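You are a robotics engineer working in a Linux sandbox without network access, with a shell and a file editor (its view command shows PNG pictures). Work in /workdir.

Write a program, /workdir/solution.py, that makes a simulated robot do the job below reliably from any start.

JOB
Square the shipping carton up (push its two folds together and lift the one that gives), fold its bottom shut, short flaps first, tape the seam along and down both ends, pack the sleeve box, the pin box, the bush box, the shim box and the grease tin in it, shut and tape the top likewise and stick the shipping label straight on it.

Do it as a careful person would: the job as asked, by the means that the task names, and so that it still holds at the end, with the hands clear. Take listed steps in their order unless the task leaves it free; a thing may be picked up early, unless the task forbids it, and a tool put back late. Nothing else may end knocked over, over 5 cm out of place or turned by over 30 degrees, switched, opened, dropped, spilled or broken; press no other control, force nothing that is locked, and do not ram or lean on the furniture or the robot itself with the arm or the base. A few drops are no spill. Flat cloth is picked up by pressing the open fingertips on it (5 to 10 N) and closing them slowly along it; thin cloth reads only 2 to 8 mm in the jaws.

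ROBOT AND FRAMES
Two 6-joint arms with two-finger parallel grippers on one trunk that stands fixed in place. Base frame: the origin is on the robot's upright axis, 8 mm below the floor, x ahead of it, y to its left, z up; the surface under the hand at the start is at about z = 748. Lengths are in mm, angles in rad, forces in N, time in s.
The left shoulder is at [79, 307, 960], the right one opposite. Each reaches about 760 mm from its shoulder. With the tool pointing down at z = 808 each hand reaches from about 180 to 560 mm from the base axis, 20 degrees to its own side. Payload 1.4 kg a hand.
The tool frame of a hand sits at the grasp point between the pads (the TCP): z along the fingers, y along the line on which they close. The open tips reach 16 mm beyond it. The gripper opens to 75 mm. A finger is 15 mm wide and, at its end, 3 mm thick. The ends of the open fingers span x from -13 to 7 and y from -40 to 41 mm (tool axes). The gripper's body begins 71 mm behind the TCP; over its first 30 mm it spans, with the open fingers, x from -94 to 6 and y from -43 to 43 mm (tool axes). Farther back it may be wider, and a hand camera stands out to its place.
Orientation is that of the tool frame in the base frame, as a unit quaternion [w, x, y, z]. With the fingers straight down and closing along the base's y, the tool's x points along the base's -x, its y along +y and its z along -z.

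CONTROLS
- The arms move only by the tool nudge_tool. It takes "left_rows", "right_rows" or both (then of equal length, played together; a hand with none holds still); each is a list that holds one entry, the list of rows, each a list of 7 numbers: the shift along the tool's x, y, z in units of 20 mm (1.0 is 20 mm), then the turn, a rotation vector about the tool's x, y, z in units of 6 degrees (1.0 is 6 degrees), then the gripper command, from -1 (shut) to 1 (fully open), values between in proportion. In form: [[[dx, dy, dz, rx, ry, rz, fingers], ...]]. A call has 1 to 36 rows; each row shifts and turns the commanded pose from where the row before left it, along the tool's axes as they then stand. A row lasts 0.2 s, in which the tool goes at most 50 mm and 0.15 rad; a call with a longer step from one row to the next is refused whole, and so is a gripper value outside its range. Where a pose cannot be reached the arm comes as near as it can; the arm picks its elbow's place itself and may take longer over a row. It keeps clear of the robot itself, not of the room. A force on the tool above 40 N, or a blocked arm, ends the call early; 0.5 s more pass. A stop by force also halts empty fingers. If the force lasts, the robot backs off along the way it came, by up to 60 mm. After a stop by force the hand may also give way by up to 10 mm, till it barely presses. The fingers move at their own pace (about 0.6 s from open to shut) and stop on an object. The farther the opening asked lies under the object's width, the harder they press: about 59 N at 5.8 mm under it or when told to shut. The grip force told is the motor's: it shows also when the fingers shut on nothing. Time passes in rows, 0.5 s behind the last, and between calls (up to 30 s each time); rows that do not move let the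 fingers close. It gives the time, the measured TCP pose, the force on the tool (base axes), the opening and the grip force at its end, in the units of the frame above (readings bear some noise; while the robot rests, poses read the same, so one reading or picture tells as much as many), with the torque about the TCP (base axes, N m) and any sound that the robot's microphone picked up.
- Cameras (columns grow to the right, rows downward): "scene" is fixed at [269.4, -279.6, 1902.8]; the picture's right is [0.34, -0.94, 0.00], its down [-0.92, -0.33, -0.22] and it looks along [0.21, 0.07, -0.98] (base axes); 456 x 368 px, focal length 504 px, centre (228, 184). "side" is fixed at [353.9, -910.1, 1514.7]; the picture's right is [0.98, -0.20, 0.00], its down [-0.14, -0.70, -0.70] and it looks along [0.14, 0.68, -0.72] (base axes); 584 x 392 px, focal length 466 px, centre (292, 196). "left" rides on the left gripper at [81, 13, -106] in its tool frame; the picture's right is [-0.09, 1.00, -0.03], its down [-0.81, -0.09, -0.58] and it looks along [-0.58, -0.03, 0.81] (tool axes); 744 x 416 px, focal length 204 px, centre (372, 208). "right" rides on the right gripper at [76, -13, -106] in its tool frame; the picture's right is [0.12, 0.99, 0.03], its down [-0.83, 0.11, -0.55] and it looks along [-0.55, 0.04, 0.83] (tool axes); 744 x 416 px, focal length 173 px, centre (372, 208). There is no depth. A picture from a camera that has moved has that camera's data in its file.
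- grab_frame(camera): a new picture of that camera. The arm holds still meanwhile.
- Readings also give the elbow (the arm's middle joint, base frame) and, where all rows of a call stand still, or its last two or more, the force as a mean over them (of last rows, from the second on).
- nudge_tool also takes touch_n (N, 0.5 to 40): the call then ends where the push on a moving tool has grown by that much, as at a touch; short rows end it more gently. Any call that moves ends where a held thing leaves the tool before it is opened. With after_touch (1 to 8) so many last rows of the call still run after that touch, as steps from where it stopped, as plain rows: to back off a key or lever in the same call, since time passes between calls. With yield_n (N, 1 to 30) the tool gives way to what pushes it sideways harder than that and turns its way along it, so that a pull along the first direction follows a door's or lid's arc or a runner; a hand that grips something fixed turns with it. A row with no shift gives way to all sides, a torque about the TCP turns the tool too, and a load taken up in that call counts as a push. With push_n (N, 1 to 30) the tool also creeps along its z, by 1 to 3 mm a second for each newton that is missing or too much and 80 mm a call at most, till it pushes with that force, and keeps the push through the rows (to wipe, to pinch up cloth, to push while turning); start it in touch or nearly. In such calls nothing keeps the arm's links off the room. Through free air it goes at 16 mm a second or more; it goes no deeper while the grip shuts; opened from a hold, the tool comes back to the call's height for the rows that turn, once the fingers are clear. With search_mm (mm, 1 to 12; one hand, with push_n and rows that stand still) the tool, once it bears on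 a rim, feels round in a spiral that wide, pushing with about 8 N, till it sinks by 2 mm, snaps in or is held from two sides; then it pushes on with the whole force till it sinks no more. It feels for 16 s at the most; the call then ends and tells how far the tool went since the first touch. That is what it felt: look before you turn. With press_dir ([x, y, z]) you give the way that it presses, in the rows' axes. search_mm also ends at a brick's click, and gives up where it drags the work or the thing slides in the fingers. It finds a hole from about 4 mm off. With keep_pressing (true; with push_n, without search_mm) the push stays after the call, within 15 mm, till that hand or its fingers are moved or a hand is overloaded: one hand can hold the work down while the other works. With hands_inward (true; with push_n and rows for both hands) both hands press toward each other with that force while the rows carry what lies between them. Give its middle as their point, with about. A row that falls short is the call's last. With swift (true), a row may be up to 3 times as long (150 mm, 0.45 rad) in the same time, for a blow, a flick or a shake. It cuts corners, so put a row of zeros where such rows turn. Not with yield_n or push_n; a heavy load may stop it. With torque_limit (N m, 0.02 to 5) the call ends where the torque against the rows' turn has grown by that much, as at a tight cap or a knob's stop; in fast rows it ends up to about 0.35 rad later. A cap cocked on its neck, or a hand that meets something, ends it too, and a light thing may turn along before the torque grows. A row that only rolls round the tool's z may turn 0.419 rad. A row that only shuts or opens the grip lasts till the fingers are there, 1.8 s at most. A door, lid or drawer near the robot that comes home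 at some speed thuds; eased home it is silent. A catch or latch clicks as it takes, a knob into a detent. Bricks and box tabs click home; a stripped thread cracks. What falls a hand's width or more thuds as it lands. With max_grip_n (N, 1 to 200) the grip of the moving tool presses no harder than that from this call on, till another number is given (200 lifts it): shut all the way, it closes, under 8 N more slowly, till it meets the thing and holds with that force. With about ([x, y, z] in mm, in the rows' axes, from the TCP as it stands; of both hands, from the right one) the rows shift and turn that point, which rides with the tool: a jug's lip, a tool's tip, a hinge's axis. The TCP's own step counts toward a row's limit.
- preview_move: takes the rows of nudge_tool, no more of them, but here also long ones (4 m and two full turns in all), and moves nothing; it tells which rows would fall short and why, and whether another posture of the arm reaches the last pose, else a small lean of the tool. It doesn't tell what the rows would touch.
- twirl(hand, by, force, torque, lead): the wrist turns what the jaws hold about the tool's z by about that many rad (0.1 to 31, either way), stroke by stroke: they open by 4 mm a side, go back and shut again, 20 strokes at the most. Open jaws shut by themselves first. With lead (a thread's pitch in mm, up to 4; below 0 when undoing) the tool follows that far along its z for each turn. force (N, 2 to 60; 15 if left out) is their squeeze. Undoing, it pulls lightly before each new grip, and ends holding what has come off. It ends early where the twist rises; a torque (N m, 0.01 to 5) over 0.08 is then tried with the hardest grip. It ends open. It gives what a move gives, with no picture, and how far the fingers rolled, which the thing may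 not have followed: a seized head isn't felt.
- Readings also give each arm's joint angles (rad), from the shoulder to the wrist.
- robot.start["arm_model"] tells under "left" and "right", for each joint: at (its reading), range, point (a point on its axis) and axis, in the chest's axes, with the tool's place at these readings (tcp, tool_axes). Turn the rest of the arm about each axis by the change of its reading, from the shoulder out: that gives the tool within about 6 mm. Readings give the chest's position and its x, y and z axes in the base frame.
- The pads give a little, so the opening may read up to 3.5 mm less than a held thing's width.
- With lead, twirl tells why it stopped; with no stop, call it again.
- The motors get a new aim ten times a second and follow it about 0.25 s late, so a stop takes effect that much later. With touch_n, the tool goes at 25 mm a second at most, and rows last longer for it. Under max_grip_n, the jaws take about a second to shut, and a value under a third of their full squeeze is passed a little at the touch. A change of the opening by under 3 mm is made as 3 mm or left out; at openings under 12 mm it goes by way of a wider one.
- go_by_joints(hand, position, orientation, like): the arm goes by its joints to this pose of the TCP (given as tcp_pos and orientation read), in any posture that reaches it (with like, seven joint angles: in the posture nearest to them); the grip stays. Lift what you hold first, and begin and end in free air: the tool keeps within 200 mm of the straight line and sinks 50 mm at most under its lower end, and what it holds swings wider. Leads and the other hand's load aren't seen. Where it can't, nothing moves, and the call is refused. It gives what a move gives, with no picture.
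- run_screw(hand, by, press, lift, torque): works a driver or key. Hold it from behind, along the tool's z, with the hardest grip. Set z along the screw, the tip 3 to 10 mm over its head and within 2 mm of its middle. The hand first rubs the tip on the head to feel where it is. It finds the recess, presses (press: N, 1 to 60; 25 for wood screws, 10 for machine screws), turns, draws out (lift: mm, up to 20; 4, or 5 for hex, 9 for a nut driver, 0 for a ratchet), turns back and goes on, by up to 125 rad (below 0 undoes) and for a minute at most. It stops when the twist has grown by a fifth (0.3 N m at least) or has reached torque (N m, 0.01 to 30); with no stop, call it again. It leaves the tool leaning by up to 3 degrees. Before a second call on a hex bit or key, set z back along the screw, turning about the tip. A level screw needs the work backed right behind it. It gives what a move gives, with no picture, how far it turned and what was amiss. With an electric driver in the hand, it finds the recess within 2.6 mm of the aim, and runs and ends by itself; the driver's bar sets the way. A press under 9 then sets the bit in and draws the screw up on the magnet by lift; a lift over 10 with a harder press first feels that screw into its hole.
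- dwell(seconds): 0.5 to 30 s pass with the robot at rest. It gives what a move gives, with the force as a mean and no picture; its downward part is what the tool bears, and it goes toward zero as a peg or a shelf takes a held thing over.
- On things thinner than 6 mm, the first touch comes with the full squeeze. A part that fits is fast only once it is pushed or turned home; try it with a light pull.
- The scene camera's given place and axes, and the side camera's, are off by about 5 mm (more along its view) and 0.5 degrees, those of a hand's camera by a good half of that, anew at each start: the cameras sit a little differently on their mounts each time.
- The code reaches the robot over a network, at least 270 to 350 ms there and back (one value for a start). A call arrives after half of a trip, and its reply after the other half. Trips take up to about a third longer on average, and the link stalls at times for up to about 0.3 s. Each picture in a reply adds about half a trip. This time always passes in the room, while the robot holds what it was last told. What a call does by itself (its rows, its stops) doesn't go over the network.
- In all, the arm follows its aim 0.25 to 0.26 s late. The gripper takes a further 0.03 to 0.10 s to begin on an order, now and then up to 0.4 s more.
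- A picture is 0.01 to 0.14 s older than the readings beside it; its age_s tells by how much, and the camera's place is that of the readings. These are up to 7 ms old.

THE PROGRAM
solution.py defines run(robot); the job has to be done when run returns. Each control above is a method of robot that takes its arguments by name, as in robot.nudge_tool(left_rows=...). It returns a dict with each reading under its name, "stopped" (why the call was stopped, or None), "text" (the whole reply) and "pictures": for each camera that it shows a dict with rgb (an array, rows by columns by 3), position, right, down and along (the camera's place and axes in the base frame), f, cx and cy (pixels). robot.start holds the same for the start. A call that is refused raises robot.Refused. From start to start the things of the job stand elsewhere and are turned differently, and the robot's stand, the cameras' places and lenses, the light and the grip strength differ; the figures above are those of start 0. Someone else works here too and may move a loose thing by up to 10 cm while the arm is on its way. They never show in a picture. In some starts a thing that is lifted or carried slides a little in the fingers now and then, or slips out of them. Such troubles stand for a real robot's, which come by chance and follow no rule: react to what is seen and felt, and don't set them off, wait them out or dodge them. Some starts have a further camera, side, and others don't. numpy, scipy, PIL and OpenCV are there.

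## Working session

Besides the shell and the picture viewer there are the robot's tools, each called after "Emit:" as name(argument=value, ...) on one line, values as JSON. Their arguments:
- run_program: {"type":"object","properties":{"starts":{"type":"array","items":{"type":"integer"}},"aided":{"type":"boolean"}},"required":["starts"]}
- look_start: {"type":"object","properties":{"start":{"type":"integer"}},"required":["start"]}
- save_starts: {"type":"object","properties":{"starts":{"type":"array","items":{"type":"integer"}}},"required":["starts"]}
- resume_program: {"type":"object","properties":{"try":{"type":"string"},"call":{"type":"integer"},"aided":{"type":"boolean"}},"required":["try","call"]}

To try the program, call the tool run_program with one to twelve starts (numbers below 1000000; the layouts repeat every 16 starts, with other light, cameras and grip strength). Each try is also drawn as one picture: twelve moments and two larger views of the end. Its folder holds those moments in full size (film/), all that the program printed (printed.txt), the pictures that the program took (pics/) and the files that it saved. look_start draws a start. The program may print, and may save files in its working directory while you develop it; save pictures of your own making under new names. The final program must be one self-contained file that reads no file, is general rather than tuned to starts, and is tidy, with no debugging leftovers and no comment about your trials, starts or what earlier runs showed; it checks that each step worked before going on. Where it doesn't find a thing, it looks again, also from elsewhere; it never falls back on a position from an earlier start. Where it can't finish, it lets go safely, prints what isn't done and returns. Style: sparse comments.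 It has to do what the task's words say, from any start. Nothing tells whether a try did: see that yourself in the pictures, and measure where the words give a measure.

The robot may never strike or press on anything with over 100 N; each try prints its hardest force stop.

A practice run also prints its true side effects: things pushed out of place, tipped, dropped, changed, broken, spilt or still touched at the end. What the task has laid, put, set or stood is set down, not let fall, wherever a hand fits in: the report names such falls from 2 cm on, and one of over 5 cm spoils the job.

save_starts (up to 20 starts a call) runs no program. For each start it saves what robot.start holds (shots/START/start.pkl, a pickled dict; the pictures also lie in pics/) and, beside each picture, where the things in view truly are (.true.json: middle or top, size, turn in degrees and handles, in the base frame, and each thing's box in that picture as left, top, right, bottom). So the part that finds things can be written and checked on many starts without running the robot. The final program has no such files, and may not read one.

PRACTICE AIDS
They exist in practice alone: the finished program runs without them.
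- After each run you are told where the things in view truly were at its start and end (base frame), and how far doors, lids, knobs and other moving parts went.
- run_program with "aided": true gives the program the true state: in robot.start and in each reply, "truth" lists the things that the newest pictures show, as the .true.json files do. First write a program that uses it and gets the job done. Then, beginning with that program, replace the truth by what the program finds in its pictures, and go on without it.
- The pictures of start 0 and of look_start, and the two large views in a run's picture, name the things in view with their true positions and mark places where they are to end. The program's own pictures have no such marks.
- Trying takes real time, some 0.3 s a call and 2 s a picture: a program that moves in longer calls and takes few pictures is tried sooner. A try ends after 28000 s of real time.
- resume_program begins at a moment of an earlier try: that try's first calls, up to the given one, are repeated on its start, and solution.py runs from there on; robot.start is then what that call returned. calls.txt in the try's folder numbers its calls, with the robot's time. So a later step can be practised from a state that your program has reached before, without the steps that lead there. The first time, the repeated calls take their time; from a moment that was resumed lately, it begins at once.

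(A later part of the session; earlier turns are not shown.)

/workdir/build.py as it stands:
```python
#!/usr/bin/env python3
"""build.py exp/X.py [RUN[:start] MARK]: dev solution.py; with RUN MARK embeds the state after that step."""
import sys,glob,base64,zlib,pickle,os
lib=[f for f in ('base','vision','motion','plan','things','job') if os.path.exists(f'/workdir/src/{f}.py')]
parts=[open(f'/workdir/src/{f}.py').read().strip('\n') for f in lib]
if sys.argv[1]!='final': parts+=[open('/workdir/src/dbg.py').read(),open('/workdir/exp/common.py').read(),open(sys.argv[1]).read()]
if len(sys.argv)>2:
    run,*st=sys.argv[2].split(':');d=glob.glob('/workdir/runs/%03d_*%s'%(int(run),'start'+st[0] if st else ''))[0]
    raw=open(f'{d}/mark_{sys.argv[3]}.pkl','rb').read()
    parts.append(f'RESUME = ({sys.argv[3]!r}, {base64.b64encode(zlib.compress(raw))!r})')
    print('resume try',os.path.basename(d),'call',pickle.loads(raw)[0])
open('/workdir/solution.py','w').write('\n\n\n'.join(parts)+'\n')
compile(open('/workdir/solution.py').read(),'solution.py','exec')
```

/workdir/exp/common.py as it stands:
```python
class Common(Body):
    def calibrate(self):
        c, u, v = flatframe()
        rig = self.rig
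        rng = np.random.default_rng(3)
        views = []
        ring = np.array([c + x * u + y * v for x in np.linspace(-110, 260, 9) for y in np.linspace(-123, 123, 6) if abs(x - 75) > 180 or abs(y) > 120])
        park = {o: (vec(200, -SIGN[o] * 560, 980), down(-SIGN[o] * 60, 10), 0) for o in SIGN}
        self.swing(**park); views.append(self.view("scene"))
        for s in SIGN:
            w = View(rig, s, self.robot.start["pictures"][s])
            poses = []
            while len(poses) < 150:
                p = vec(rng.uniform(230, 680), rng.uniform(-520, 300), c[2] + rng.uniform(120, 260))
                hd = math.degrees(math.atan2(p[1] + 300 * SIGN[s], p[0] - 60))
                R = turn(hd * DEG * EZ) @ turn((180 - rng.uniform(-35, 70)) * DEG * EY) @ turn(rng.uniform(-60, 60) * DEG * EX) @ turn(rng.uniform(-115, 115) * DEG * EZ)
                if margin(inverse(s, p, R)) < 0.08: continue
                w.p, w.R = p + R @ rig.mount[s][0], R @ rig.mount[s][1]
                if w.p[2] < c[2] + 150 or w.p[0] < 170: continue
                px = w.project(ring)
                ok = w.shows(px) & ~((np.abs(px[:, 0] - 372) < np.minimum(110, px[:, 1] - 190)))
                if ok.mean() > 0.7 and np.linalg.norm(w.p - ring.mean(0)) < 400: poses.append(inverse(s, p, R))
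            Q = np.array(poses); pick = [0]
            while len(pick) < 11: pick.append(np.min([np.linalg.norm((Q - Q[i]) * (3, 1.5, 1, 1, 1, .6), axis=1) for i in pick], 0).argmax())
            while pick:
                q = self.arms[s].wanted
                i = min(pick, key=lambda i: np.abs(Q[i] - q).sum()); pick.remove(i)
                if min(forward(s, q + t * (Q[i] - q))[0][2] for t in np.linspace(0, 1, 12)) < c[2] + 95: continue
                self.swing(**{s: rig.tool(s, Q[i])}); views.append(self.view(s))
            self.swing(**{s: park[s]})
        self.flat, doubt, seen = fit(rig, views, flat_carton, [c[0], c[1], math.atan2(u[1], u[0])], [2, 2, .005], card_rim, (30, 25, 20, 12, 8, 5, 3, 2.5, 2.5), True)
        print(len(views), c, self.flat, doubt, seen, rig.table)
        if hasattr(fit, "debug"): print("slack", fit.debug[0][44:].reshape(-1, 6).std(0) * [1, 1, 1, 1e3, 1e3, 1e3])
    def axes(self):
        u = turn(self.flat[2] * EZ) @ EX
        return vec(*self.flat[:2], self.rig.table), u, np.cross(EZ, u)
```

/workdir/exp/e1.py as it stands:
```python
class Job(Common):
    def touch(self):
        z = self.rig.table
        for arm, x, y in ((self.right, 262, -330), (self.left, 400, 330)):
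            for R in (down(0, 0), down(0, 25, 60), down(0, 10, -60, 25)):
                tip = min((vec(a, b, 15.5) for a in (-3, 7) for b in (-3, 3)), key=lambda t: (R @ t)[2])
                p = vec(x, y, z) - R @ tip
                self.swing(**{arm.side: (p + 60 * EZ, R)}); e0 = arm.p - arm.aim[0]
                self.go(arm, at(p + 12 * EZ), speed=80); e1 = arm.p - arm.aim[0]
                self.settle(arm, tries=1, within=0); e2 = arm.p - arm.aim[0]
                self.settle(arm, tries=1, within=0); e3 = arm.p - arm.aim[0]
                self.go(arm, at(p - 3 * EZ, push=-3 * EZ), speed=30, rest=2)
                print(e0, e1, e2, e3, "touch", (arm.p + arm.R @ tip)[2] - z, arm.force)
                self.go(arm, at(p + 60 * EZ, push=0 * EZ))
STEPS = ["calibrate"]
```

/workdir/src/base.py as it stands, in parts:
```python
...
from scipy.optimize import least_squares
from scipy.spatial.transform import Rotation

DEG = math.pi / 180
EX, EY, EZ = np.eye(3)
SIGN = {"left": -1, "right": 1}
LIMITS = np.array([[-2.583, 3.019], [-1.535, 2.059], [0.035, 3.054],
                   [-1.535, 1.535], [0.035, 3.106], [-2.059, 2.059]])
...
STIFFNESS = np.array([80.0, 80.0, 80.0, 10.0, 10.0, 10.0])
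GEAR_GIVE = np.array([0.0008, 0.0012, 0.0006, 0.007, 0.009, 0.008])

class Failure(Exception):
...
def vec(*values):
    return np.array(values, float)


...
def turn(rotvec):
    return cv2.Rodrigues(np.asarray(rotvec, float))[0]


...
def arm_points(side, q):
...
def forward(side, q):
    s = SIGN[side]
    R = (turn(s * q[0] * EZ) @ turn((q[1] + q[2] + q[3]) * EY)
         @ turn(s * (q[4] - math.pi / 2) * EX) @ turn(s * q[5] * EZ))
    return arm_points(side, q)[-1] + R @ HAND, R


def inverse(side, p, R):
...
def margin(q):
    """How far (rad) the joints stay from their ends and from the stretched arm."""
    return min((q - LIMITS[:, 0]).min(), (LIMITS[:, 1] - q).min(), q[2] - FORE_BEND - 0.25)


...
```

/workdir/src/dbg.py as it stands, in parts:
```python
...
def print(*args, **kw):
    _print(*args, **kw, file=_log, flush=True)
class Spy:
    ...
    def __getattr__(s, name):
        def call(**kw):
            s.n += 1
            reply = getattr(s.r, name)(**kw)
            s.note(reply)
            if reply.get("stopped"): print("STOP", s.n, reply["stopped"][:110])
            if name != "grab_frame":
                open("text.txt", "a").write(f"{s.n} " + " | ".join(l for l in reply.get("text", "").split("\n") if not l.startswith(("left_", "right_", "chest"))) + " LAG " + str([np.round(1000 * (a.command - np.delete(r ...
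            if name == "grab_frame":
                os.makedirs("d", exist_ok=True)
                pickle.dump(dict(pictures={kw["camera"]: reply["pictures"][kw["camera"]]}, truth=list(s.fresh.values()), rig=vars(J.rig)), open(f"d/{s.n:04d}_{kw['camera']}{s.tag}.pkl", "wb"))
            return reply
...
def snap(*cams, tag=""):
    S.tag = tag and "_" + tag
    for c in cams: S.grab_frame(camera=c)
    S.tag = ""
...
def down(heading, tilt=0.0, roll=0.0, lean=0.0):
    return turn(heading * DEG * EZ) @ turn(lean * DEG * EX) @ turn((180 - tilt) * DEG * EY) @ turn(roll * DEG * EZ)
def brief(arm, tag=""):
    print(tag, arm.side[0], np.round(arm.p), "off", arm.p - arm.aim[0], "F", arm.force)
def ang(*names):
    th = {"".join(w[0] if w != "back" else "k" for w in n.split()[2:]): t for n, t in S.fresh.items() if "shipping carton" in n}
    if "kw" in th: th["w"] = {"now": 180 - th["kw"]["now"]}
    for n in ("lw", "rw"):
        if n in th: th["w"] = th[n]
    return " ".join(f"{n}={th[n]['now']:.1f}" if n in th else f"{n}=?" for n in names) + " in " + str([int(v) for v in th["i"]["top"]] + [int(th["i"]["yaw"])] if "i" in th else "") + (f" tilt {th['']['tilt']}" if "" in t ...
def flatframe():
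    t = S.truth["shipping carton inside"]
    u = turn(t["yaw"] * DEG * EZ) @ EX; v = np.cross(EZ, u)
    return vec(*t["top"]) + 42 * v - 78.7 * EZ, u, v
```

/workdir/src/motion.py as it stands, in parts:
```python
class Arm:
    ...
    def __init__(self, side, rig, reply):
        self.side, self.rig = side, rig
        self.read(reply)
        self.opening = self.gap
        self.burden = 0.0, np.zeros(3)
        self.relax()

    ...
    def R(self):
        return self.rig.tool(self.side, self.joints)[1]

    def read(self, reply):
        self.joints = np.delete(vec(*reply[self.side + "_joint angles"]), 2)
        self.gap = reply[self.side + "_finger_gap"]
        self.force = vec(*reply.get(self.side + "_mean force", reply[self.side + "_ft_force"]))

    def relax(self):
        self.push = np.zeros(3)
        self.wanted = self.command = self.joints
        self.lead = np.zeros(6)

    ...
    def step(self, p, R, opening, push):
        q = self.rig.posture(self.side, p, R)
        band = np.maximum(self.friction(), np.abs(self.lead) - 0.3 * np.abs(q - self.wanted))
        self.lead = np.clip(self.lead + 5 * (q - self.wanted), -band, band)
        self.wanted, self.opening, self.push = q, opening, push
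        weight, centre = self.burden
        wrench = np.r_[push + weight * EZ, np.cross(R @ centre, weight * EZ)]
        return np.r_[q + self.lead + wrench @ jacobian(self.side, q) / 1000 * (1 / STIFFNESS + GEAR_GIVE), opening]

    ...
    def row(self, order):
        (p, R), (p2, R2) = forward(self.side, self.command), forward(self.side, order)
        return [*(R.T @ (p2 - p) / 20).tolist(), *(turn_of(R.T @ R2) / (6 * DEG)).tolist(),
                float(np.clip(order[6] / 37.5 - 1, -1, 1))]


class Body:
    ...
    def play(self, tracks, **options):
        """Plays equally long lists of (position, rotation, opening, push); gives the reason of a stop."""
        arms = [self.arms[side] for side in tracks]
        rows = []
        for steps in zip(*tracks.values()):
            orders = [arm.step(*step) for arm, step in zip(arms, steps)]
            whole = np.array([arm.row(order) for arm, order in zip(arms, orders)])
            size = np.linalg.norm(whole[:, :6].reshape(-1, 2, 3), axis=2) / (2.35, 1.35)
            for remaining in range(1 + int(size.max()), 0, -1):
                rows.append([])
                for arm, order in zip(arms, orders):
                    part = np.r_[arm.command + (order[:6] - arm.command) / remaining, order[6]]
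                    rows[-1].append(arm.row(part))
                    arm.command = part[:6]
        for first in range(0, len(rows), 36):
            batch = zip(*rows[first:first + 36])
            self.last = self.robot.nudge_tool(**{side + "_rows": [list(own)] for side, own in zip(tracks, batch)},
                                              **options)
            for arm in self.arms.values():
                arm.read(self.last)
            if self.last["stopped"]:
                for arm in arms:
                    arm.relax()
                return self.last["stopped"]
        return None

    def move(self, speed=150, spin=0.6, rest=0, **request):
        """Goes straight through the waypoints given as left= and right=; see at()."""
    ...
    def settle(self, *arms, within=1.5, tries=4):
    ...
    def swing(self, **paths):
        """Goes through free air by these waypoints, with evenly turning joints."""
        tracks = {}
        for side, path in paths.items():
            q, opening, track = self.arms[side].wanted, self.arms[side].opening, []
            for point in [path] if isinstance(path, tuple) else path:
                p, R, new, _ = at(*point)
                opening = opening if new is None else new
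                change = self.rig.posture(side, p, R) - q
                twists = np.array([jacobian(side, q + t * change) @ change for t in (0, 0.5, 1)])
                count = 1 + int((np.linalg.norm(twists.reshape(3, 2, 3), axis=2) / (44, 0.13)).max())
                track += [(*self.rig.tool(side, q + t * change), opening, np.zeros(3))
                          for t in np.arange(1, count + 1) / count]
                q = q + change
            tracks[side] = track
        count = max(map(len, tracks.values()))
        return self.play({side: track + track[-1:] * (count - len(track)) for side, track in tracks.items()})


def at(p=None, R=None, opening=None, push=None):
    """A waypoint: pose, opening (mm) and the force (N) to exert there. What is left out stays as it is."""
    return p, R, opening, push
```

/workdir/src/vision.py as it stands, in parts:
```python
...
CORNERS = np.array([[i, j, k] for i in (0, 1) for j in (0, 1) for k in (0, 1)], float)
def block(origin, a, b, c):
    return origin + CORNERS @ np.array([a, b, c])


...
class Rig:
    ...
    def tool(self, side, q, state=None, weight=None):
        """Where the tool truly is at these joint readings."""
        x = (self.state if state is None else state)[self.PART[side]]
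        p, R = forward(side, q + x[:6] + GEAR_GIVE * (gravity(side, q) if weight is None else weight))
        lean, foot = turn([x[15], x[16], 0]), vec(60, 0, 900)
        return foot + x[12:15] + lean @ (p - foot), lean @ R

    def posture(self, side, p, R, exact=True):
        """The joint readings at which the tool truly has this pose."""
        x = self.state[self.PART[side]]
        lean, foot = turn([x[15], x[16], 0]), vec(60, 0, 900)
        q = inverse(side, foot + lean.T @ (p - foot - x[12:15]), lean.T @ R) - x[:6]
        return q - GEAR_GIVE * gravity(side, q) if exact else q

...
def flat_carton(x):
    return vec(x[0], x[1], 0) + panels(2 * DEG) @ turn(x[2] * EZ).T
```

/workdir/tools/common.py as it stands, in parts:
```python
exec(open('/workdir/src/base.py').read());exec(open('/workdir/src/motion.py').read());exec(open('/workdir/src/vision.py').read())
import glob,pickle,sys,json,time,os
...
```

```bash
cd /workdir
cat > exp/e2.py <<'EOF'
class Job(Common):
    def probe(self):
        rng = np.random.default_rng(1)
        data = []
        for k in range(14):
            s, o = ("left", "right") if k % 2 else ("right", "left")
            def goto(side, p, R):
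                x, y, z, w = Rotation.from_matrix(R).as_quat()
                self.last = self.robot.go_by_joints(hand=side, position=p.tolist(), orientation=[w, x, y, z])
                arm = self.arms[side]; arm.read(self.last); arm.command = inverse(side, p, R)
            goto(s, vec(330, -SIGN[s] * 380, 1000), down(0, 10))
            while True:
                p = vec(rng.uniform(330, 520), -SIGN[o] * rng.uniform(0, 200), rng.uniform(870, 950)); R = down(SIGN[o] * 30, rng.uniform(0, 50), rng.uniform(-90, 90), rng.uniform(-40, 40))
                if margin(inverse(o, p, R)) > .1: break
            goto(o, p, R)
            arm = self.arms[s]; q0 = arm.command
            for n in range(16):
                while True:
                    p2 = p + rng.normal(size=3) * 70 if n % 2 else vec(rng.uniform(100, 300), rng.uniform(-650, 650), rng.uniform(720, 950))
                    R2 = down(math.degrees(math.atan2(p2[1] + 300 * SIGN[s], p2[0] - 60)), rng.uniform(-30, 70), rng.uniform(-110, 110), rng.uniform(-50, 50))
                    q = inverse(s, p2, R2)
                    if margin(q) > .05: break
                rows = []; Q = []
                for t in np.arange(1, 37) / 36:
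                    Q.append(q0 + t * (q - q0)); rows.append(arm.row(np.r_[Q[-1], 75])); arm.command = Q[-1]
                arm.command = q0
                data.append((s, Q, self.arms[o].command, self.robot.preview_move(**{s + "_rows": [rows]})["text"]))
        pickle.dump(data, open("probe.pkl", "wb"))
STEPS = ["probe"]
EOF
./build.py exp/e2.py
```

```text
(no output)
```

Emit:
run_program(starts=[8], aided=true)

```text
start 8: the program ran to its end; ended at 127 s after 252 calls; force stops 0; side effects: none; picture: runs/019_start8/film.png
truly, at the start (base frame, mm): sleeve box middle [582.0, 61.0, 757.0], turned 64.0 degrees; shipping carton inside top [488.0, -92.0, 822.0], turned -105.0 degrees; pin box middle [452.0, 152.0, 757.0], turned 93.0 degrees; bush box middle [462.0, 59.0, 759.0], turned -179.0 degrees; shim box middle [529.0, 276.0, 756.0], turned 32.0 degrees; grease tin middle [654.0, 263.0, 759.0], turned 18.0 degrees; shipping label middle [732.0, 102.0, 819.0], turned -60.0 degrees; shipping carton back bottom flap middle [406.0, -226.0, 754.0], turned to 0.0 degrees (shut 90.0, open 0.0); shipping carton front bottom flap middle [445.0, -81.0, 745.0], turned to 0.0 degrees (shut 90.0, open 0.0); shipping carton left bottom flap middle [458.0, -48.0, 752.0], turned to 0.0 degrees (shut 90.0, open 0.0); shipping carton right bottom flap middle [401.0, -261.0, 748.0], turned to -0.0 degrees (shut 90.0, open 0.0); shipping carton back wall middle [490.0, -248.0, 754.0], turned to 178.0 degrees (shut 90.0, open 0.0); shipping carton left wall middle [538.0, -69.0, 752.0], turned to 2.0 degrees (shut 90.0, open 0.0); shipping carton right wall middle [480.0, -282.0, 748.0], turned to 2.0 degrees (shut 90.0, open 0.0); shipping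 carton back top flap middle [573.0, -271.0, 754.0], turned to 0.0 degrees (shut 90.0, open 0.0); shipping carton front top flap middle [612.0, -126.0, 745.0], turned to 0.0 degrees (shut 90.0, open 0.0)
truly, at the end (base frame, mm): sleeve box middle [582.0, 61.0, 757.0], turned 64.0 degrees; shipping carton inside top [488.0, -92.0, 822.0], turned -105.0 degrees; pin box middle [452.0, 152.0, 757.0], turned 93.0 degrees; bush box middle [462.0, 59.0, 759.0], turned -179.0 degrees; shim box middle [529.0, 276.0, 756.0], turned 32.0 degrees; grease tin middle [654.0, 263.0, 759.0], turned 18.0 degrees; shipping label middle [732.0, 102.0, 819.0], turned -60.0 degrees; shipping carton left bottom flap middle [458.0, -48.0, 752.0], turned to 0.0 degrees (shut 90.0, open 0.0); shipping carton left wall middle [538.0, -69.0, 752.0], turned to 2.0 degrees (shut 90.0, open 0.0); shipping carton front bottom flap middle [445.0, -81.0, 745.0], turned to 0.0 degrees (shut 90.0, open 0.0); shipping carton left top flap middle [617.0, -91.0, 752.0], turned to 0.0 degrees (shut 90.0, open 0.0); shipping carton front top flap middle [612.0, -126.0, 745.0], turned to 0.0 degrees (shut 90.0, open 0.0); shipping carton back bottom flap middle [406.0, -226.0, 754.0], turned to 0.0 degrees (shut 90.0, open 0.0); shipping carton back wall middle [490.0, -248.0, 754.0], turned to 178.0 degrees (shut 90.0, open 0.0); shipping carton right bottom flap middle [401.0, -261.0, 748.0], turned to -0.0 degrees (shut 90.0, open 0.0); shipping carton right wall middle [480.0, -282.0, 748.0], turned to 2.0 degrees (shut 90.0, open 0.0)
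truly, parts that move: shipping carton back bottom flap turns from 90 (shut) to 0 (open) degrees: 0 at the start, 0 to 0 on the way, 0 at the end; shipping carton front bottom flap turns from 90 (shut) to 0 (open) degrees: 0 at the start, 0 to 0 on the way, 0 at the end; shipping carton left bottom flap turns from 90 (shut) to 0 (open) degrees: 0 at the start, 0 to 0 on the way, 0 at the end; shipping carton right bottom flap turns from 90 (shut) to 0 (open) degrees: -0 at the start, -0 to -0 on the way, -0 at the end; shipping carton back wall turns from 90 (shut) to 0 (open) degrees: 178 at the start, 178 to 178 on the way, 178 at the end; shipping carton left wall turns from 90 (shut) to 0 (open) degrees: 2 at the start, 2 to 2 on the way, 2 at the end; shipping carton right wall turns from 90 (shut) to 0 (open) degrees: 2 at the start, 2 to 2 on the way, 2 at the end; shipping carton back top flap turns from 90 (shut) to 0 (open) degrees: 0 at the start, 0 to 0 on the way, 0 at the end
```

```bash
cd /workdir && ./lg; head -5 runs/019*/text.txt | cut -c1-500; grep time_s runs/019*/text.txt | sed 's/|.*LAG//' | head -8
```

```text
== probe call 252 t 121
1 time_s: 1.4 LAG [[0, 0, 0, 0, 0, 0], [803, 195, -38, 23, 19, 741]]
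2 time_s: 3.0 LAG [[-729, -14, -724, 1431, 370, -941], [0, -14, 15, 10, -8, -10]]
3 every row is in reach LAG []
4 every row is in reach LAG []
5 every row is in reach LAG []
1 time_s: 1.4 LAG [[0, 0, 0, 0, 0, 0], [803, 195, -38, 23, 19, 741]]
2 time_s: 3.0 LAG [[-729, -14, -724, 1431, 370, -941], [0, -14, 15, 10, -8, -10]]
19 time_s: 10.4 LAG [[363, 72, 639, -1236, -318, 591], [0, -14, 15, 10, -8, -10]]
20 time_s: 12.3 LAG [[2, 0, -13, 14, 11, -5], [-887, -153, -572, 1382, -431, 1507]]
37 time_s: 19.7 LAG [[2, 0, -13, 14, 11, -5], [885, 161, 565, -1383, 435, -1506]]
38 time_s: 21.1 LAG [[-585, -427, 85, 169, 191, -432], [0, -3, -11, 7, -8, 8]]
55 time_s: 28.7 LAG [[576, 444, -93, -157, -193, 428], [0, -3, -11, 7, -8, 8]]
56 time_s: 30.1 LAG [[4, 7, 9, 14, 7, -12], [-569, -155, -278, 740, 496, -120]]
```

```bash
cd /workdir && cat > src/plan.py <<'EOF'
def chain(a, b, count):
    return np.linspace(a, b, count)


FINGER = np.vstack([chain((5.5, 1.5, 14, 1.5), (2, 5.5, -20, 5.5), 7), chain((-1.5, 1.5, 14, 1.5), (-28, 5.5, -20, 5.5), 8),
                    chain((-13, 5, -15, 5), (-22, 9, -40, 9), 3), chain((0, 7, -30, 7), (-8, 16, -58, 16), 3),
                    chain((-36, 7, -30, 7), (-45, 16, -58, 16), 3), [(-28, 16, -58, 16), (-62, 10, -54, 10), (-82, 10, -62, 10)]])
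PALM = np.vstack([[(x, y, -81, 14) for x in chain(-85, -4, 5) for y in chain(-34, 34, 4)],
                  chain((-44, 0, -105, 31), (-44, 0, -185, 33), 4), chain((0, 0, -127, 13), (70, 0, -127, 13), 5)])


def hand_balls(side, opening):
    """The hand as balls (x, y, z, radius) in the tool's axes."""
    finger = FINGER + (0, opening / 2, 0, 0)
    return np.vstack([finger, finger * (1, -1, 1, 1), PALM, [(88, y, -120, 20) for y in (-14, 14)]])


def arm_balls(side, q):
    shoulder, elbow, wrist, hand = arm_points(side, q)
    across = vec(-SIGN[side] * math.sin(q[0]), math.cos(q[0]), 0)
    pitch = q[1] + q[2]
    bow = elbow - 60 * (math.cos(pitch) * np.cross(across, EZ) - math.sin(pitch) * EZ)
    motor = hand - np.cross(across, hand - wrist) * 0.9
    points = np.vstack([chain(shoulder, elbow, 7), chain(bow, wrist, 7), chain(wrist, motor, 3)[1:], (wrist + hand) / 2,
                        (60, -300 * SIGN[side], 930)])
    return np.c_[points, [48] + [38] * 5 + [46] + [36] * 10 + [45]]


def placed(balls, p, R):
    return np.c_[p + balls[:, :3] @ R.T, balls[:, 3]]


class Room:
    """Blocks that the arms have to keep off."""

    def __init__(self, blocks):
        blocks = np.array(blocks)
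        edges = blocks[:, (4, 2, 1)] - blocks[:, :1]
        self.half = np.linalg.norm(edges, axis=2) / 2
        self.axes = edges / self.half[..., None] / 2
        self.middle = (self.axes * blocks.mean(1, keepdims=True)).sum(2)

    def distance(self, balls):
        local = np.abs((balls[:, :3] @ self.axes.reshape(-1, 3).T).reshape(len(balls), -1, 3) - self.middle) - self.half
        outside = np.sqrt((np.maximum(local, 0) ** 2).sum(2)) + np.minimum(local.max(2), 0)
        return (outside.min(1) - balls[:, 3]).min()


def ball_distance(a, b):
    return (cdist(a[:, :3], b[:, :3]) - a[:, 3:] - b[:, 3]).min()


STAND = Room([block(vec(-150, -420, 870), 280 * EX, 840 * EY, 30 * EZ)])
EOF
sed -i 's/^from scipy.spatial.transform/from scipy.spatial.distance import cdist\n&/' src/base.py; sed -i "1s#\$#;exec(open('/workdir/src/plan.py').read())#" tools/common.py
cat > tools/t5.py <<'EOF'
exec(open('/workdir/tools/common.py').read())
import re
data=pickle.load(open('/workdir/runs/019_start8/probe.pkl','rb'))
def balls(s,q): return np.vstack([placed(hand_balls(s,75),*forward(s,q)),arm_balls(s,q)])
names=['fing']*(2*len(FINGER))+['body']*20+['mot']*4+['stalk']*5+['cam']*2+['up']*7+['fore']*7+['j5']*3+['base']
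A=[];B=[];okA=[];okB=[]
for s,Q,qo,text in data:
    o='left' if s=='right' else 'right';m=re.search(r'row (\d+): ([^;]*)',text);n=int(m[1])-1 if m else 36
    bo=balls(o,qo)
    if m and 'other' in m[2]:
        b=balls(s,Q[n]);d=cdist(b[:,:3],bo[:,:3])-b[:,3:]-bo[:,3];i,j=np.unravel_index(d.argmin(),d.shape)
        A.append((names[i]+'-'+names[j],round(ball_distance(balls(s,Q[n-1]),bo)),round(d.min())))
    elif m and 'body' in m[2]:
        b=balls(s,Q[n])[:-18];i=np.argmin([STAND.distance(x[None]) for x in b])
        B.append((round(STAND.distance(balls(s,Q[n-1])[:-18])),round(STAND.distance(b)),names[i],*b[i].round().astype(int).tolist()))
    elif m: print(m[2],Q[n])
    okA.append(round(min(ball_distance(balls(s,q),bo) for q in Q[:n])));okB.append(round(min(STAND.distance(balls(s,q)[:-18]) for q in Q[:n])))
print(*sorted(A));print(*sorted(B),sep='\n');print(sorted(okA)[:20],sorted(okB)[:20])
EOF
python3 tools/t5.py
```

```text
('body-body', -13, -20) ('body-body', -6, -12) ('body-body', -5, -17) ('body-fing', -18, -7) ('body-fing', -13, -21) ('body-fing', -11, -14) ('body-fing', -9, -18) ('body-fing', -6, -16) ('body-fing', 2, 5) ('body-j5', 4, -11) ('body-j5', 9, -7) ('body-j5', 11, 3) ('cam-body', -11, -11) ('cam-cam', -20, -36) ('cam-j5', -19, -16) ('cam-j5', -1, -12) ('cam-mot', -27, -28) ('cam-mot', -15, -27) ('fing-body', -23, -21) ('fing-body', -22, -17) ('fing-body', -16, -22) ('fing-body', -15, -20) ('fing-body', -14, -20) ('fing-body', -13, -19) ('fing-body', -11, -18) ('fing-body', -9, -12) ('fing-body', -5, -13) ('fing-fing', -23, -19) ('fing-fing', -18, -20) ('fing-fing', -12, -10) ('fing-fing', -10, -22) ('fing-fing', -8, -12) ('fing-fing', 1, -7) ('fing-fing', 5, -6) ('fing-j5', -2, -12) ('fing-j5', 2, -6) ('fing-j5', 3, -4) ('fing-j5', 3, -1) ('fing-j5',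 5, -6) ('fing-j5', 6, -9) ('fing-j5', 7, -5) ('fing-j5', 7, -4) ('fing-j5', 8, -2) ('fing-j5', 9, -2) ('fing-j5', 12, 0) ('fing-j5', 12, 3) ('fing-j5', 18, 5) ('fing-j5', 18, 9) ('fing-j5', 18, 14) ('fing-j5', 20, 0) ('fing-mot', -31, -32) ('fing-mot', -26, -26) ('fing-mot', -22, -37) ('fing-mot', -16, -24) ('fing-up', 16, -1) ('fore-j5', 15, 6) ('fore-j5', 16, 2) ('j5-body', -15, -17) ('j5-body', -3, -14) ('j5-body', 9, -8) ('j5-fing', -11, -16) ('j5-fing', -2, -9) ('j5-fing', 1, -4) ('j5-fing', 2, -5) ('j5-fing', 3, -12) ('j5-fing', 13, -4) ('j5-fing', 17, -2) ('j5-fore', 18, 5) ('j5-j5', -3, -4) ('j5-j5', -1, -18) ('j5-j5', 3, -12) ('j5-j5', 5, -6) ('j5-j5', 6, -11) ('j5-j5', 7, -10) ('j5-j5', 8, -6) ('j5-j5', 8, -5) ('j5-j5', 8, -1) ('j5-j5', 9, -5) ('j5-j5', 10, -4) ('j5-j5', 20, 7) ('j5-j5', 21, -1) ('j5-mot', 10, 1) ('mot-body', -38, -36) ('mot-body', -31, -40) ('mot-body', -27, -31) ('mot-body', -25, -36) ('mot-cam', -15, -29) ('mot-fing', -18, -30) ('mot-fing', -16, -27) ('mot-fing', -14, -28) ('mot-fing', 10, -3) ('mot-fing', 17, -2) ('mot-j5', -5, -22) ('mot-j5', 3, -11) ('mot-j5', 8, -4) ('mot-j5', 10, 4) ('mot-j5', 12, -3) ('mot-j5', 18, -1) ('stalk-j5', -1, -18)
(-34, -33, 'cam', 108, -355, 883, 20)
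(-32, -34, 'cam', 103, -394, 884, 20)
(-30, -35, 'cam', 85, -105, 885, 20)
(-21, -27, 'cam', 118, 147, 877, 20)
(-18, -25, 'fing', 117, -18, 891, 16)
(-17, -25, 'cam', 125, 294, 889, 20)
(-15, -22, 'fing', 103, 160, 882, 10)
(-12, -20, 'cam', 123, 51, 870, 20)
(-5, -11, 'fing', 135, 379, 901, 16)
(-2, -21, 'mot', 142, 69, 889, 33)
(4, -5, 'cam', 145, -125, 878, 20)
(4, 0, 'fing', 72, 408, 901, 2)
(5, -8, 'fing', 132, -55, 900, 10)
(12, 3, 'fing', 143, -92, 874, 10)
(12, 5, 'cam', 133, 149, 925, 20)
(18, 1, 'mot', 164, 34, 894, 33)
(19, 12, 'fing', 158, 402, 905, 16)
(20, 9, 'cam', 159, 106, 872, 20)
(21, 17, 'cam', 167, 273, 878, 20)
(22, 12, 'fing', 152, -177, 908, 12)
(22, 12, 'mot', 166, 447, 875, 33)
(22, 16, 'cam', 166, -235, 867, 20)
(23, 5, 'mot', 168, -100, 898, 33)
(24, 17, 'cam', 163, -33, 853, 20)
(31, 18, 'mot', 181, 117, 903, 33)
(32, 14, 'mot', 177, -90, 880, 33)
(35, 29, 'fing', 170, 119, 867, 12)
(38, 34, 'fing', 156, 342, 925, 2)
(40, 30, 'fing', 174, 46, 855, 16)
(40, 35, 'stalk', 177, -75, 860, 13)
(43, 35, 'mot', 190, -448, 909, 32)
(43, 40, 'fing', 169, -277, 831, 16)
(48, 51, 'cam', 170, -37, 811, 20)
(62, 59, 'fing', 189, 168, 824, 16)
(84, 77, 'fing', 195, 194, 944, 2)
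[-41, -38, -35, -31, -27, -27, -26, -26, -25, -24, -24, -23, -22, -22, -22, -21, -21, -20, -19, -19] [-34, -34, -32, -31, -30, -27, -21, -20, -18, -17, -15, -12, -8, -5, -2, -2, -1, 4, 4, 5]
```

```bash
cd /workdir && python3 - <<'EOF'
p=open('src/plan.py').read()
p=p[:p.index('STAND =')]+'''STAND = Room([block(vec(-150, -460, 500), 280 * EX, 920 * EY, 402 * EZ)])


class Planner(Body):
    def balls(self, arm, q, opening=None):
        own = np.vstack([hand_balls(arm.opening if opening is None else opening), arm.carried])
        return placed(own, *self.rig.tool(arm.side, q, weight=0)), arm_balls(arm.side, q)

    def partner(self, arm):
        return self.left if arm is self.right else self.right

    def judge(self, arm, blocks, opening=None, other=None):
        """A function that tells how far a posture stays from the blocks, the stand and the other arm."""
        room, partner = Room(blocks), self.partner(arm)
        hand2, links2 = self.balls(partner, partner.wanted if other is None else other)
        others = np.vstack([hand2, links2 + (0, 0, 0, 14)])

        def clearance(q):
            hand, links = self.balls(arm, q, opening)
            return min(room.distance(np.vstack([hand, links[7:-1]])), STAND.distance(hand) - 5,
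                       STAND.distance(links[7:-1]) - 28,
                       ball_distance(np.vstack([hand, links + (0, 0, 0, 14)]), others))
        return clearance

    def route(self, arm, goal, clearance):
        start, side = arm.wanted, arm.side
        ends = [(forward(side, q)[0], min(clearance(q) - 1.5, 18)) for q in (start, goal)]

        def free(a, b):
            count = 2 + int(np.abs((b - a) * (500, 500, 400, 250, 180, 120)).max() / 14)
            for t in sorted(np.arange(1, count + 1) / count, key=lambda t: (t * 2.618) % 1):
                q = a + t * (b - a)
                p = forward(side, q)[0]
                if clearance(q) < min(18, *(room + 0.2 * np.linalg.norm(p - end) for end, room in ends)):
                    return False
            return True

        if free(start, goal):
            return [goal]
        chance = np.random.default_rng(0)
        trees = [[(start, None)], [(goal, None)]]
        for attempt in range(600):
            own, far = trees[attempt % 2], trees[1 - attempt % 2]
            node = own[0 if attempt < 8 else chance.integers(len(own))]
            p, R = forward(side, node[0])
            wild = min(1, attempt // 2 / 12)
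            lift = EZ * chance.uniform(1 - wild, 1) - R[:, 2] * chance.uniform(0, wild) + chance.normal(0, 0.4 * wild, 3)
            q = inverse(side, p + 90 * lift, R)
            q = q + chance.uniform(0, wild) * (far[0][0] - q) * (chance.random(6) < 0.3)
            q = np.clip(q, LIMITS[:, 0] + (0.08, 0.08, 0.55, 0.08, 0.08, 0.08), LIMITS[:, 1] - 0.08)
            if not free(node[0], q):
                continue
            own.append((q, node))
            for target in sorted(far, key=lambda n: np.abs(n[0] - q).sum())[:2]:
                if free(q, target[0]):
                    halves = []
                    for link in (own[-1], target):
                        halves.append([])
                        while link:
                            halves[-1].append(link[0])
                            link = link[1]
                    path = halves[attempt % 2][::-1] + halves[1 - attempt % 2]
                    for k in range(len(path) - 2, 0, -1):
                        if free(path[k - 1], path[k + 1]):
                            del path[k]
                    return path[1:]
        raise Failure(f"the {side} arm finds no free way")

    def travel(self, arm, p, R, opening=None, blocks=None):
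        """Goes round everything to a pose."""
        goal = self.rig.posture(arm.side, p, R)
        if margin(goal) < -0.02:
            raise Failure(f"the {arm.side} arm does not reach {p.round()}")
        clearance = self.judge(arm, self.obstacles() if blocks is None else blocks, opening)
        stop = self.swing(**{arm.side: [(*self.rig.tool(arm.side, q), opening) for q in self.route(arm, goal, clearance)]})
        if stop:
            raise Failure(f"the {arm.side} arm was stopped on its way")
'''
p=p.replace('def hand_balls(side, opening)','def hand_balls(opening)')
open('src/plan.py','w').write(p)
m=open('src/motion.py').read()
m=m.replace("        self.burden = 0.0, np.zeros(3)\n","        self.burden, self.carried = (0.0, np.zeros(3)), np.zeros((0, 4))\n")
m=m.replace('''            if self.last["stopped"]:
                for arm in arms:
                    arm.relax()
                return self.last["stopped"]
        return None
''','''            if self.last["stopped"] or "out of reach" in self.last["text"]:
                stop = self.last["stopped"] or "out of reach"
                for arm in arms:
                    arm.relax()
                    if stop == "out of reach":
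                        self.anchor(arm)
                return stop
        return None

    def anchor(self, arm):
        """Makes the command known again after a call that fell short."""
        p, R = forward(arm.side, arm.command)
        try:
            self.last = self.robot.go_by_joints(hand=arm.side, position=p.tolist(), like=np.insert(arm.command, 2, 0).tolist(),
                                                orientation=np.roll(Rotation.from_matrix(R).as_quat(), 1).tolist())
        except self.robot.Refused:
            return
        arm.read(self.last)
''')
m=m.replace("        count = max(map(len, tracks.values()))\n","        count = max(map(len, tracks.values())) + 2\n")
open('src/motion.py','w').write(m)
d=open('src/dbg.py').read()
d=d.replace('''            if name != "grab_frame":
''','''            if "out of reach" in reply.get("text", "") and name == "nudge_tool": print("SHORT", s.n, reply["text"].split("arm can:")[1].split("\\n")[0][:110])
            if name != "grab_frame":
''')
open('src/dbg.py','w').write(d)
c=open('exp/common.py').read()
c=c.replace("class Common(Body):",'''class Common(Planner):
    def obstacles(self, carton=True):
        B = [block(vec(160, -900, self.rig.table - 40), 900 * EX, 1800 * EY, 40 * EZ)]
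        for n, t in S.truth.items():
            if "size" in t and len(t["size"]) == 3 and "carton" not in n:
                R = turn(t["yaw"] * DEG * EZ); s = np.maximum(t["size"], 2)
                B.append(t["centre"] + (CORNERS - .5) * s @ R.T)
        if carton and hasattr(self, "bodies"): B += list(self.bodies)
        return B''')
c=c.replace("                if ok.mean() > 0.7 and np.linalg.norm(w.p - ring.mean(0)) < 400:","                if ok.mean() > 0.7 and np.linalg.norm(w.p - ring.mean(0)) < 400 and (p - c) @ v < 120 and cl(inverse(s, p, R)) > 40:")
c=c.replace("            poses = []\n","            poses = []; cl = self.judge(self.arms[s], self.obstacles())\n")
c=c.replace('''                if min(forward(s, q + t * (Q[i] - q))[0][2] for t in np.linspace(0, 1, 12)) < c[2] + 95: continue
                self.swing(**{s: rig.tool(s, Q[i])});''','''                self.travel(self.arms[s], *rig.tool(s, Q[i]), blocks=[b + 35 * EZ for b in self.obstacles()]);''')
c=c.replace("self.swing(**{s: park[s]})","self.travel(self.arms[s], *park[s])")
c=c.replace("        print(len(views)","        self.bodies = flat_carton(self.flat) + rig.table * EZ\n        print(len(views)")
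open('exp/common.py','w').write(c)
e=open('exp/e1.py').read().replace('self.swing(**{arm.side: (p + 60 * EZ, R)})','self.travel(arm, p + 60 * EZ, R)').replace('["calibrate"]','["calibrate", "touch"]').replace("(self.right, 262, -330)","(self.right, 330, -20)").replace("down(0, 25, 60), down(0, 10, -60, 25)","down(0, 35, 30), down(0, 10, -40, 25)")
open('exp/e1.py','w').write(e)
EOF
./build.py exp/e1.py && time ./dry.py 7
```

```text
dry 49 calls 150 s
real	0m2.614s
user	0m2.678s
sys	0m0.108s
```

Emit:
run_program(starts=[7], aided=true)

```text
start 7: the program ran to its end; ended at 180 s after 84 calls; force stops 0; side effects: none; picture: runs/020_start7/film.png
truly, at the start (base frame, mm): shipping carton middle [420.0, -171.0, 732.0], turned -89.0 degrees; sleeve box middle [406.0, 61.0, 744.0], turned -161.0 degrees; shipping carton inside top [378.0, -172.0, 809.0], turned -89.0 degrees; pin box middle [397.0, 159.0, 744.0], turned -80.0 degrees; bush box middle [484.0, 234.0, 746.0], turned 162.0 degrees; shim box middle [304.0, 177.0, 743.0], turned -47.0 degrees; grease tin middle [305.0, 94.0, 746.0], turned 114.0 degrees; shipping label middle [575.0, 121.0, 806.0], turned -85.0 degrees; shipping carton left bottom flap middle [337.0, -137.0, 739.0], turned to 0.0 degrees (shut 90.0, open 0.0); shipping carton left wall middle [419.0, -136.0, 739.0], turned to 2.0 degrees (shut 90.0, open 0.0); shipping carton front bottom flap middle [333.0, -173.0, 732.0], turned to 0.0 degrees (shut 90.0, open 0.0); shipping carton left top flap middle [502.0, -135.0, 739.0], turned to 0.0 degrees (shut 90.0, open 0.0); shipping carton front top flap middle [506.0, -170.0, 732.0], turned to 0.0 degrees (shut 90.0, open 0.0); shipping carton back bottom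 flap middle [335.0, -322.0, 741.0], turned to 0.0 degrees (shut 90.0, open 0.0); shipping carton back wall middle [422.0, -321.0, 741.0], turned to 178.0 degrees (shut 90.0, open 0.0); label feeder middle [601.0, 123.0, 768.0], turned -85.0 degrees
truly, at the end (base frame, mm): sleeve box middle [406.0, 61.0, 744.0], turned -161.0 degrees; shipping carton inside top [378.0, -172.0, 809.0], turned -89.0 degrees; pin box middle [397.0, 159.0, 744.0], turned -80.0 degrees; bush box middle [484.0, 234.0, 746.0], turned 162.0 degrees; shim box middle [304.0, 177.0, 743.0], turned -47.0 degrees; grease tin middle [305.0, 94.0, 746.0], turned 114.0 degrees; shipping label middle [575.0, 121.0, 806.0], turned -85.0 degrees; shipping carton left bottom flap middle [337.0, -137.0, 739.0], turned to 0.0 degrees (shut 90.0, open 0.0); shipping carton left wall middle [419.0, -136.0, 739.0], turned to 2.0 degrees (shut 90.0, open 0.0); shipping carton front bottom flap middle [333.0, -173.0, 732.0], turned to 0.0 degrees (shut 90.0, open 0.0); shipping carton left top flap middle [502.0, -135.0, 739.0], turned to 0.0 degrees (shut 90.0, open 0.0); shipping carton front top flap middle [506.0, -170.0, 732.0], turned to 0.0 degrees (shut 90.0, open 0.0); label feeder middle [601.0, 123.0, 768.0], turned -85.0 degrees; shipping carton back bottom flap middle [335.0, -322.0, 741.0], turned to 0.0 degrees (shut 90.0, open 0.0); shipping carton back wall middle [422.0, -321.0, 741.0], turned to 178.0 degrees (shut 90.0, open 0.0); shipping carton back top flap middle [508.0, -320.0, 741.0], turned to 0.0 degrees (shut 90.0, open 0.0)
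truly, parts that move: shipping carton left bottom flap turns from 90 (shut) to 0 (open) degrees: 0 at the start, 0 to 0 on the way, 0 at the end; shipping carton left wall turns from 90 (shut) to 0 (open) degrees: 2 at the start, 2 to 2 on the way, 2 at the end; shipping carton front bottom flap turns from 90 (shut) to 0 (open) degrees: 0 at the start, 0 to 0 on the way, 0 at the end; shipping carton left top flap turns from 90 (shut) to 0 (open) degrees: 0 at the start, 0 to 0 on the way, 0 at the end; shipping carton front top flap turns from 90 (shut) to 0 (open) degrees: 0 at the start, 0 to 0 on the way, 0 at the end; shipping carton back bottom flap turns from 90 (shut) to 0 (open) degrees: 0 at the start, 0 to 0 on the way, 0 at the end; shipping carton back wall turns from 90 (shut) to 0 (open) degrees: 178 at the start, 178 to 178 on the way, 178 at the end; shipping carton back top flap turns from 90 (shut) to 0 (open) degrees: 0 at the start, 0 to 0 on the way, 0 at the end
```

```bash
cd /workdir && ./lg
```

```text
23 [ 420.  -171.3  730.3] [ 420.9 -171.4   -1.6] [1.9 1.8 0. ] 0.7268244575936884 733.5460197030033
slack [0.6 0.8 0.4 2.2 2.3 3.5]
== calibrate call 48 t 115
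[-5.9 -0.   0.7] [-7.2  0.6 -0.1] [-2.7 -0.9 -0.5] [-0.6  1.  -1.2] touch 1.2220172444547188 [ 1.2  1.  10.4]
[-2.  -1.8 -1.9] [-4.6 -4.7 -4.2] [ 0.8  1.3 -0.4] [ 0.5  0.9 -0.6] touch -0.03767780657210551 [-2.2 -2.  11.8]
[-0.1 -1.2 -0. ] [-4.8 -3.2 -1.6] [-1.1  0.4 -1.1] [-0.9  0.5 -0.8] touch -0.20984101902240582 [-0.4 -2.  11.5]
[ 2.3 -1.   3.7] [-3.  -1.1  0.7] [ 1.1  0.3 -1.6] [-0.6  0.2 -1.3] touch -0.7158774977029907 [-0.3 -0.4  7.8]
[-2.4 -1.6 -1.6] [-4.1 -1.4 -1.4] [1.3 0.1 0.3] [-1.3 -1.1 -1.6] touch -0.9772624525065794 [-5.6 -0.9 16.4]
[-0.6 -0.5 -1.4] [-5.5 -0.2 -0.6] [ 2.3 -0.6 -0.5] [ 0.7 -0.6 -0.6] touch -1.0086706652826933 [-0.3  0.1  8. ]
== touch call 84 t 180
```

```bash
cd /workdir
python3 - <<'EOF'
m=open('src/motion.py').read()
m=m.replace('''        self.wanted, self.opening, self.push = q, opening, push
''','''        ahead = WRIST_DELAY * (q - self.wanted)
        self.wanted, self.opening, self.push = q, opening, push
''').replace("np.r_[q + self.lead +","np.r_[q + ahead + self.lead +")
open('src/motion.py','w').write(m)
b=open('src/base.py').read().replace("GEAR_GIVE =","WRIST_DELAY = np.array([0, 0, 0, 0.6, 0.6, 0.6])\nGEAR_GIVE =")
open('src/base.py','w').write(b)
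EOF
cat > exp/e3.py <<'EOF'
def tips(g):
    return np.array([(x, y * (g / 2 + 3), 15.5) for x in (-3, 7) for y in (-1, 1)])
class Job(Common):
    def notch(self):
        c, u, v = self.axes(); L, Rt = self.left, self.right
        Rl = down(-15, 0, 0, -35); Rr = down(12, 0, 0, 30)
        for k, (hl, hr) in enumerate(((3.7, 8.9), (3.7, 10.5), (3.7, 7.5))):
            c2 = flatframe()[0]; c = vec(*c2[:2], c[2])
            g = hr / math.sin(30 * DEG) - 6
            tl = max(tips(0), key=lambda t: Rl @ t @ u); tr = max(tips(g), key=lambda t: -Rr @ t @ u)
            pl = c - 110 * u + hl * EZ - Rl @ tl; pr = c + 260 * u + hr * EZ - Rr @ tr
            if k == 0:
                self.travel(L, pl - 10 * u + 30 * EZ, Rl, 0); self.travel(Rt, pr + 10 * u + 30 * EZ, Rr, g)
            self.move(left=at(pl - 10 * u + 6 * EZ, Rl), right=at(pr + 10 * u + 6 * EZ, Rr, g), speed=60); self.settle(L, Rt)
            self.move(left=at(pl - 8 * u), right=at(pr + 8 * u), speed=30)
            self.move(left=at(pl, push=5 * u), right=at(pr, push=-5 * u), speed=20, rest=2)
            brief(L); brief(Rt, Rt.gap)
            snap("left", "right")
            for F, up in ((10, 0), (15, 5), (20, 10), (26, 14)):
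                self.move(left=at(push=F * u + F * up / 370 * EZ), right=at(pr + up * EZ, push=-F * u - F * up / 370 * EZ), speed=20, rest=3)
                brief(Rt, f"{F} " + ang("w"))
                if "w=2." not in ang("w"): break
            brief(L); snap("left", "right")
            if "w=2." not in ang("w"): return
            self.move(left=[at(push=0 * u), at(pl - 10 * u + 10 * EZ)], right=[at(pr, push=0 * u), at(pr + 10 * u + 10 * EZ, opening=25)])
STEPS = ["calibrate", "notch"]
EOF
./build.py exp/e3.py 20 calibrate && ./dry.py 7
```

```text
resume try 020_start7 call 48
dry 6 calls 17 s
```

Emit:
resume_program(try="020_start7", call=48, aided=true)

```text
start 7: the program ran to its end; ended at 204 s after 70 calls; force stops 0; side effects: none; picture: runs/021_start7/film.png
truly, at the start (base frame, mm): shipping carton middle [420.0, -171.0, 732.0], turned -89.0 degrees; sleeve box middle [406.0, 61.0, 744.0], turned -161.0 degrees; shipping carton inside top [378.0, -172.0, 809.0], turned -89.0 degrees; pin box middle [397.0, 159.0, 744.0], turned -80.0 degrees; bush box middle [484.0, 234.0, 746.0], turned 162.0 degrees; shim box middle [304.0, 177.0, 743.0], turned -47.0 degrees; grease tin middle [305.0, 94.0, 746.0], turned 114.0 degrees; shipping label middle [575.0, 121.0, 806.0], turned -85.0 degrees; shipping carton left bottom flap middle [337.0, -137.0, 739.0], turned to 0.0 degrees (shut 90.0, open 0.0); shipping carton left wall middle [419.0, -136.0, 739.0], turned to 2.0 degrees (shut 90.0, open 0.0); shipping carton front bottom flap middle [333.0, -173.0, 732.0], turned to 0.0 degrees (shut 90.0, open 0.0); shipping carton left top flap middle [502.0, -135.0, 739.0], turned to 0.0 degrees (shut 90.0, open 0.0);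 shipping carton front top flap middle [506.0, -170.0, 732.0], turned to 0.0 degrees (shut 90.0, open 0.0); shipping carton back bottom flap middle [335.0, -322.0, 741.0], turned to 0.0 degrees (shut 90.0, open 0.0); shipping carton back wall middle [422.0, -321.0, 741.0], turned to 178.0 degrees (shut 90.0, open 0.0); label feeder middle [601.0, 123.0, 768.0], turned -85.0 degrees
truly, at the end (base frame, mm): shipping carton middle [411.0, -144.0, 732.0], turned -89.0 degrees; sleeve box middle [406.0, 61.0, 744.0], turned -161.0 degrees; shipping carton inside top [369.0, -145.0, 809.0], turned -89.0 degrees; pin box middle [397.0, 159.0, 744.0], turned -80.0 degrees; bush box middle [484.0, 234.0, 746.0], turned 162.0 degrees; shim box middle [304.0, 177.0, 743.0], turned -47.0 degrees; grease tin middle [305.0, 94.0, 746.0], turned 114.0 degrees; shipping label middle [575.0, 121.0, 806.0], turned -85.0 degrees; shipping carton left wall middle [410.0, -109.0, 739.0], turned to 2.0 degrees (shut 90.0, open 0.0); shipping carton right wall middle [415.0, -329.0, 735.0], turned to 2.0 degrees (shut 90.0, open 0.0); shipping carton left bottom flap middle [327.0, -111.0, 739.0], turned to 0.0 degrees (shut 90.0, open 0.0); shipping carton back wall middle [414.0, -294.0, 741.0], turned to 178.0 degrees (shut 90.0, open 0.0); shipping carton right bottom flap middle [332.0, -331.0, 735.0], turned to -0.0 degrees (shut 90.0, open 0.0); shipping carton front bottom flap middle [324.0, -146.0, 732.0], turned to 0.0 degrees (shut 90.0, open 0.0); shipping carton left top flap middle [492.0, -107.0, 739.0], turned to 0.0 degrees (shut 90.0, open 0.0); shipping carton front top flap middle [497.0, -142.0, 732.0], turned to 0.0 degrees (shut 90.0, open 0.0)
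truly, parts that move: shipping carton left bottom flap turns from 90 (shut) to 0 (open) degrees: 0 at the start, 0 to 0 on the way, 0 at the end; shipping carton left wall turns from 90 (shut) to 0 (open) degrees: 2 at the start, 2 to 2 on the way, 2 at the end; shipping carton front bottom flap turns from 90 (shut) to 0 (open) degrees: 0 at the start, 0 to 0 on the way, 0 at the end; shipping carton left top flap turns from 90 (shut) to 0 (open) degrees: 0 at the start, 0 to 0 on the way, 0 at the end; shipping carton front top flap turns from 90 (shut) to 0 (open) degrees: 0 at the start, 0 to 0 on the way, 0 at the end; shipping carton back bottom flap turns from 90 (shut) to 0 (open) degrees: 0 at the start, 0 to 0 on the way, 0 at the end; shipping carton back wall turns from 90 (shut) to 0 (open) degrees: 178 at the start, 178 to 178 on the way, 178 at the end; shipping carton back top flap turns from 90 (shut) to 0 (open) degrees: 0 at the start, 0 to 0 on the way, 0 at the end
```

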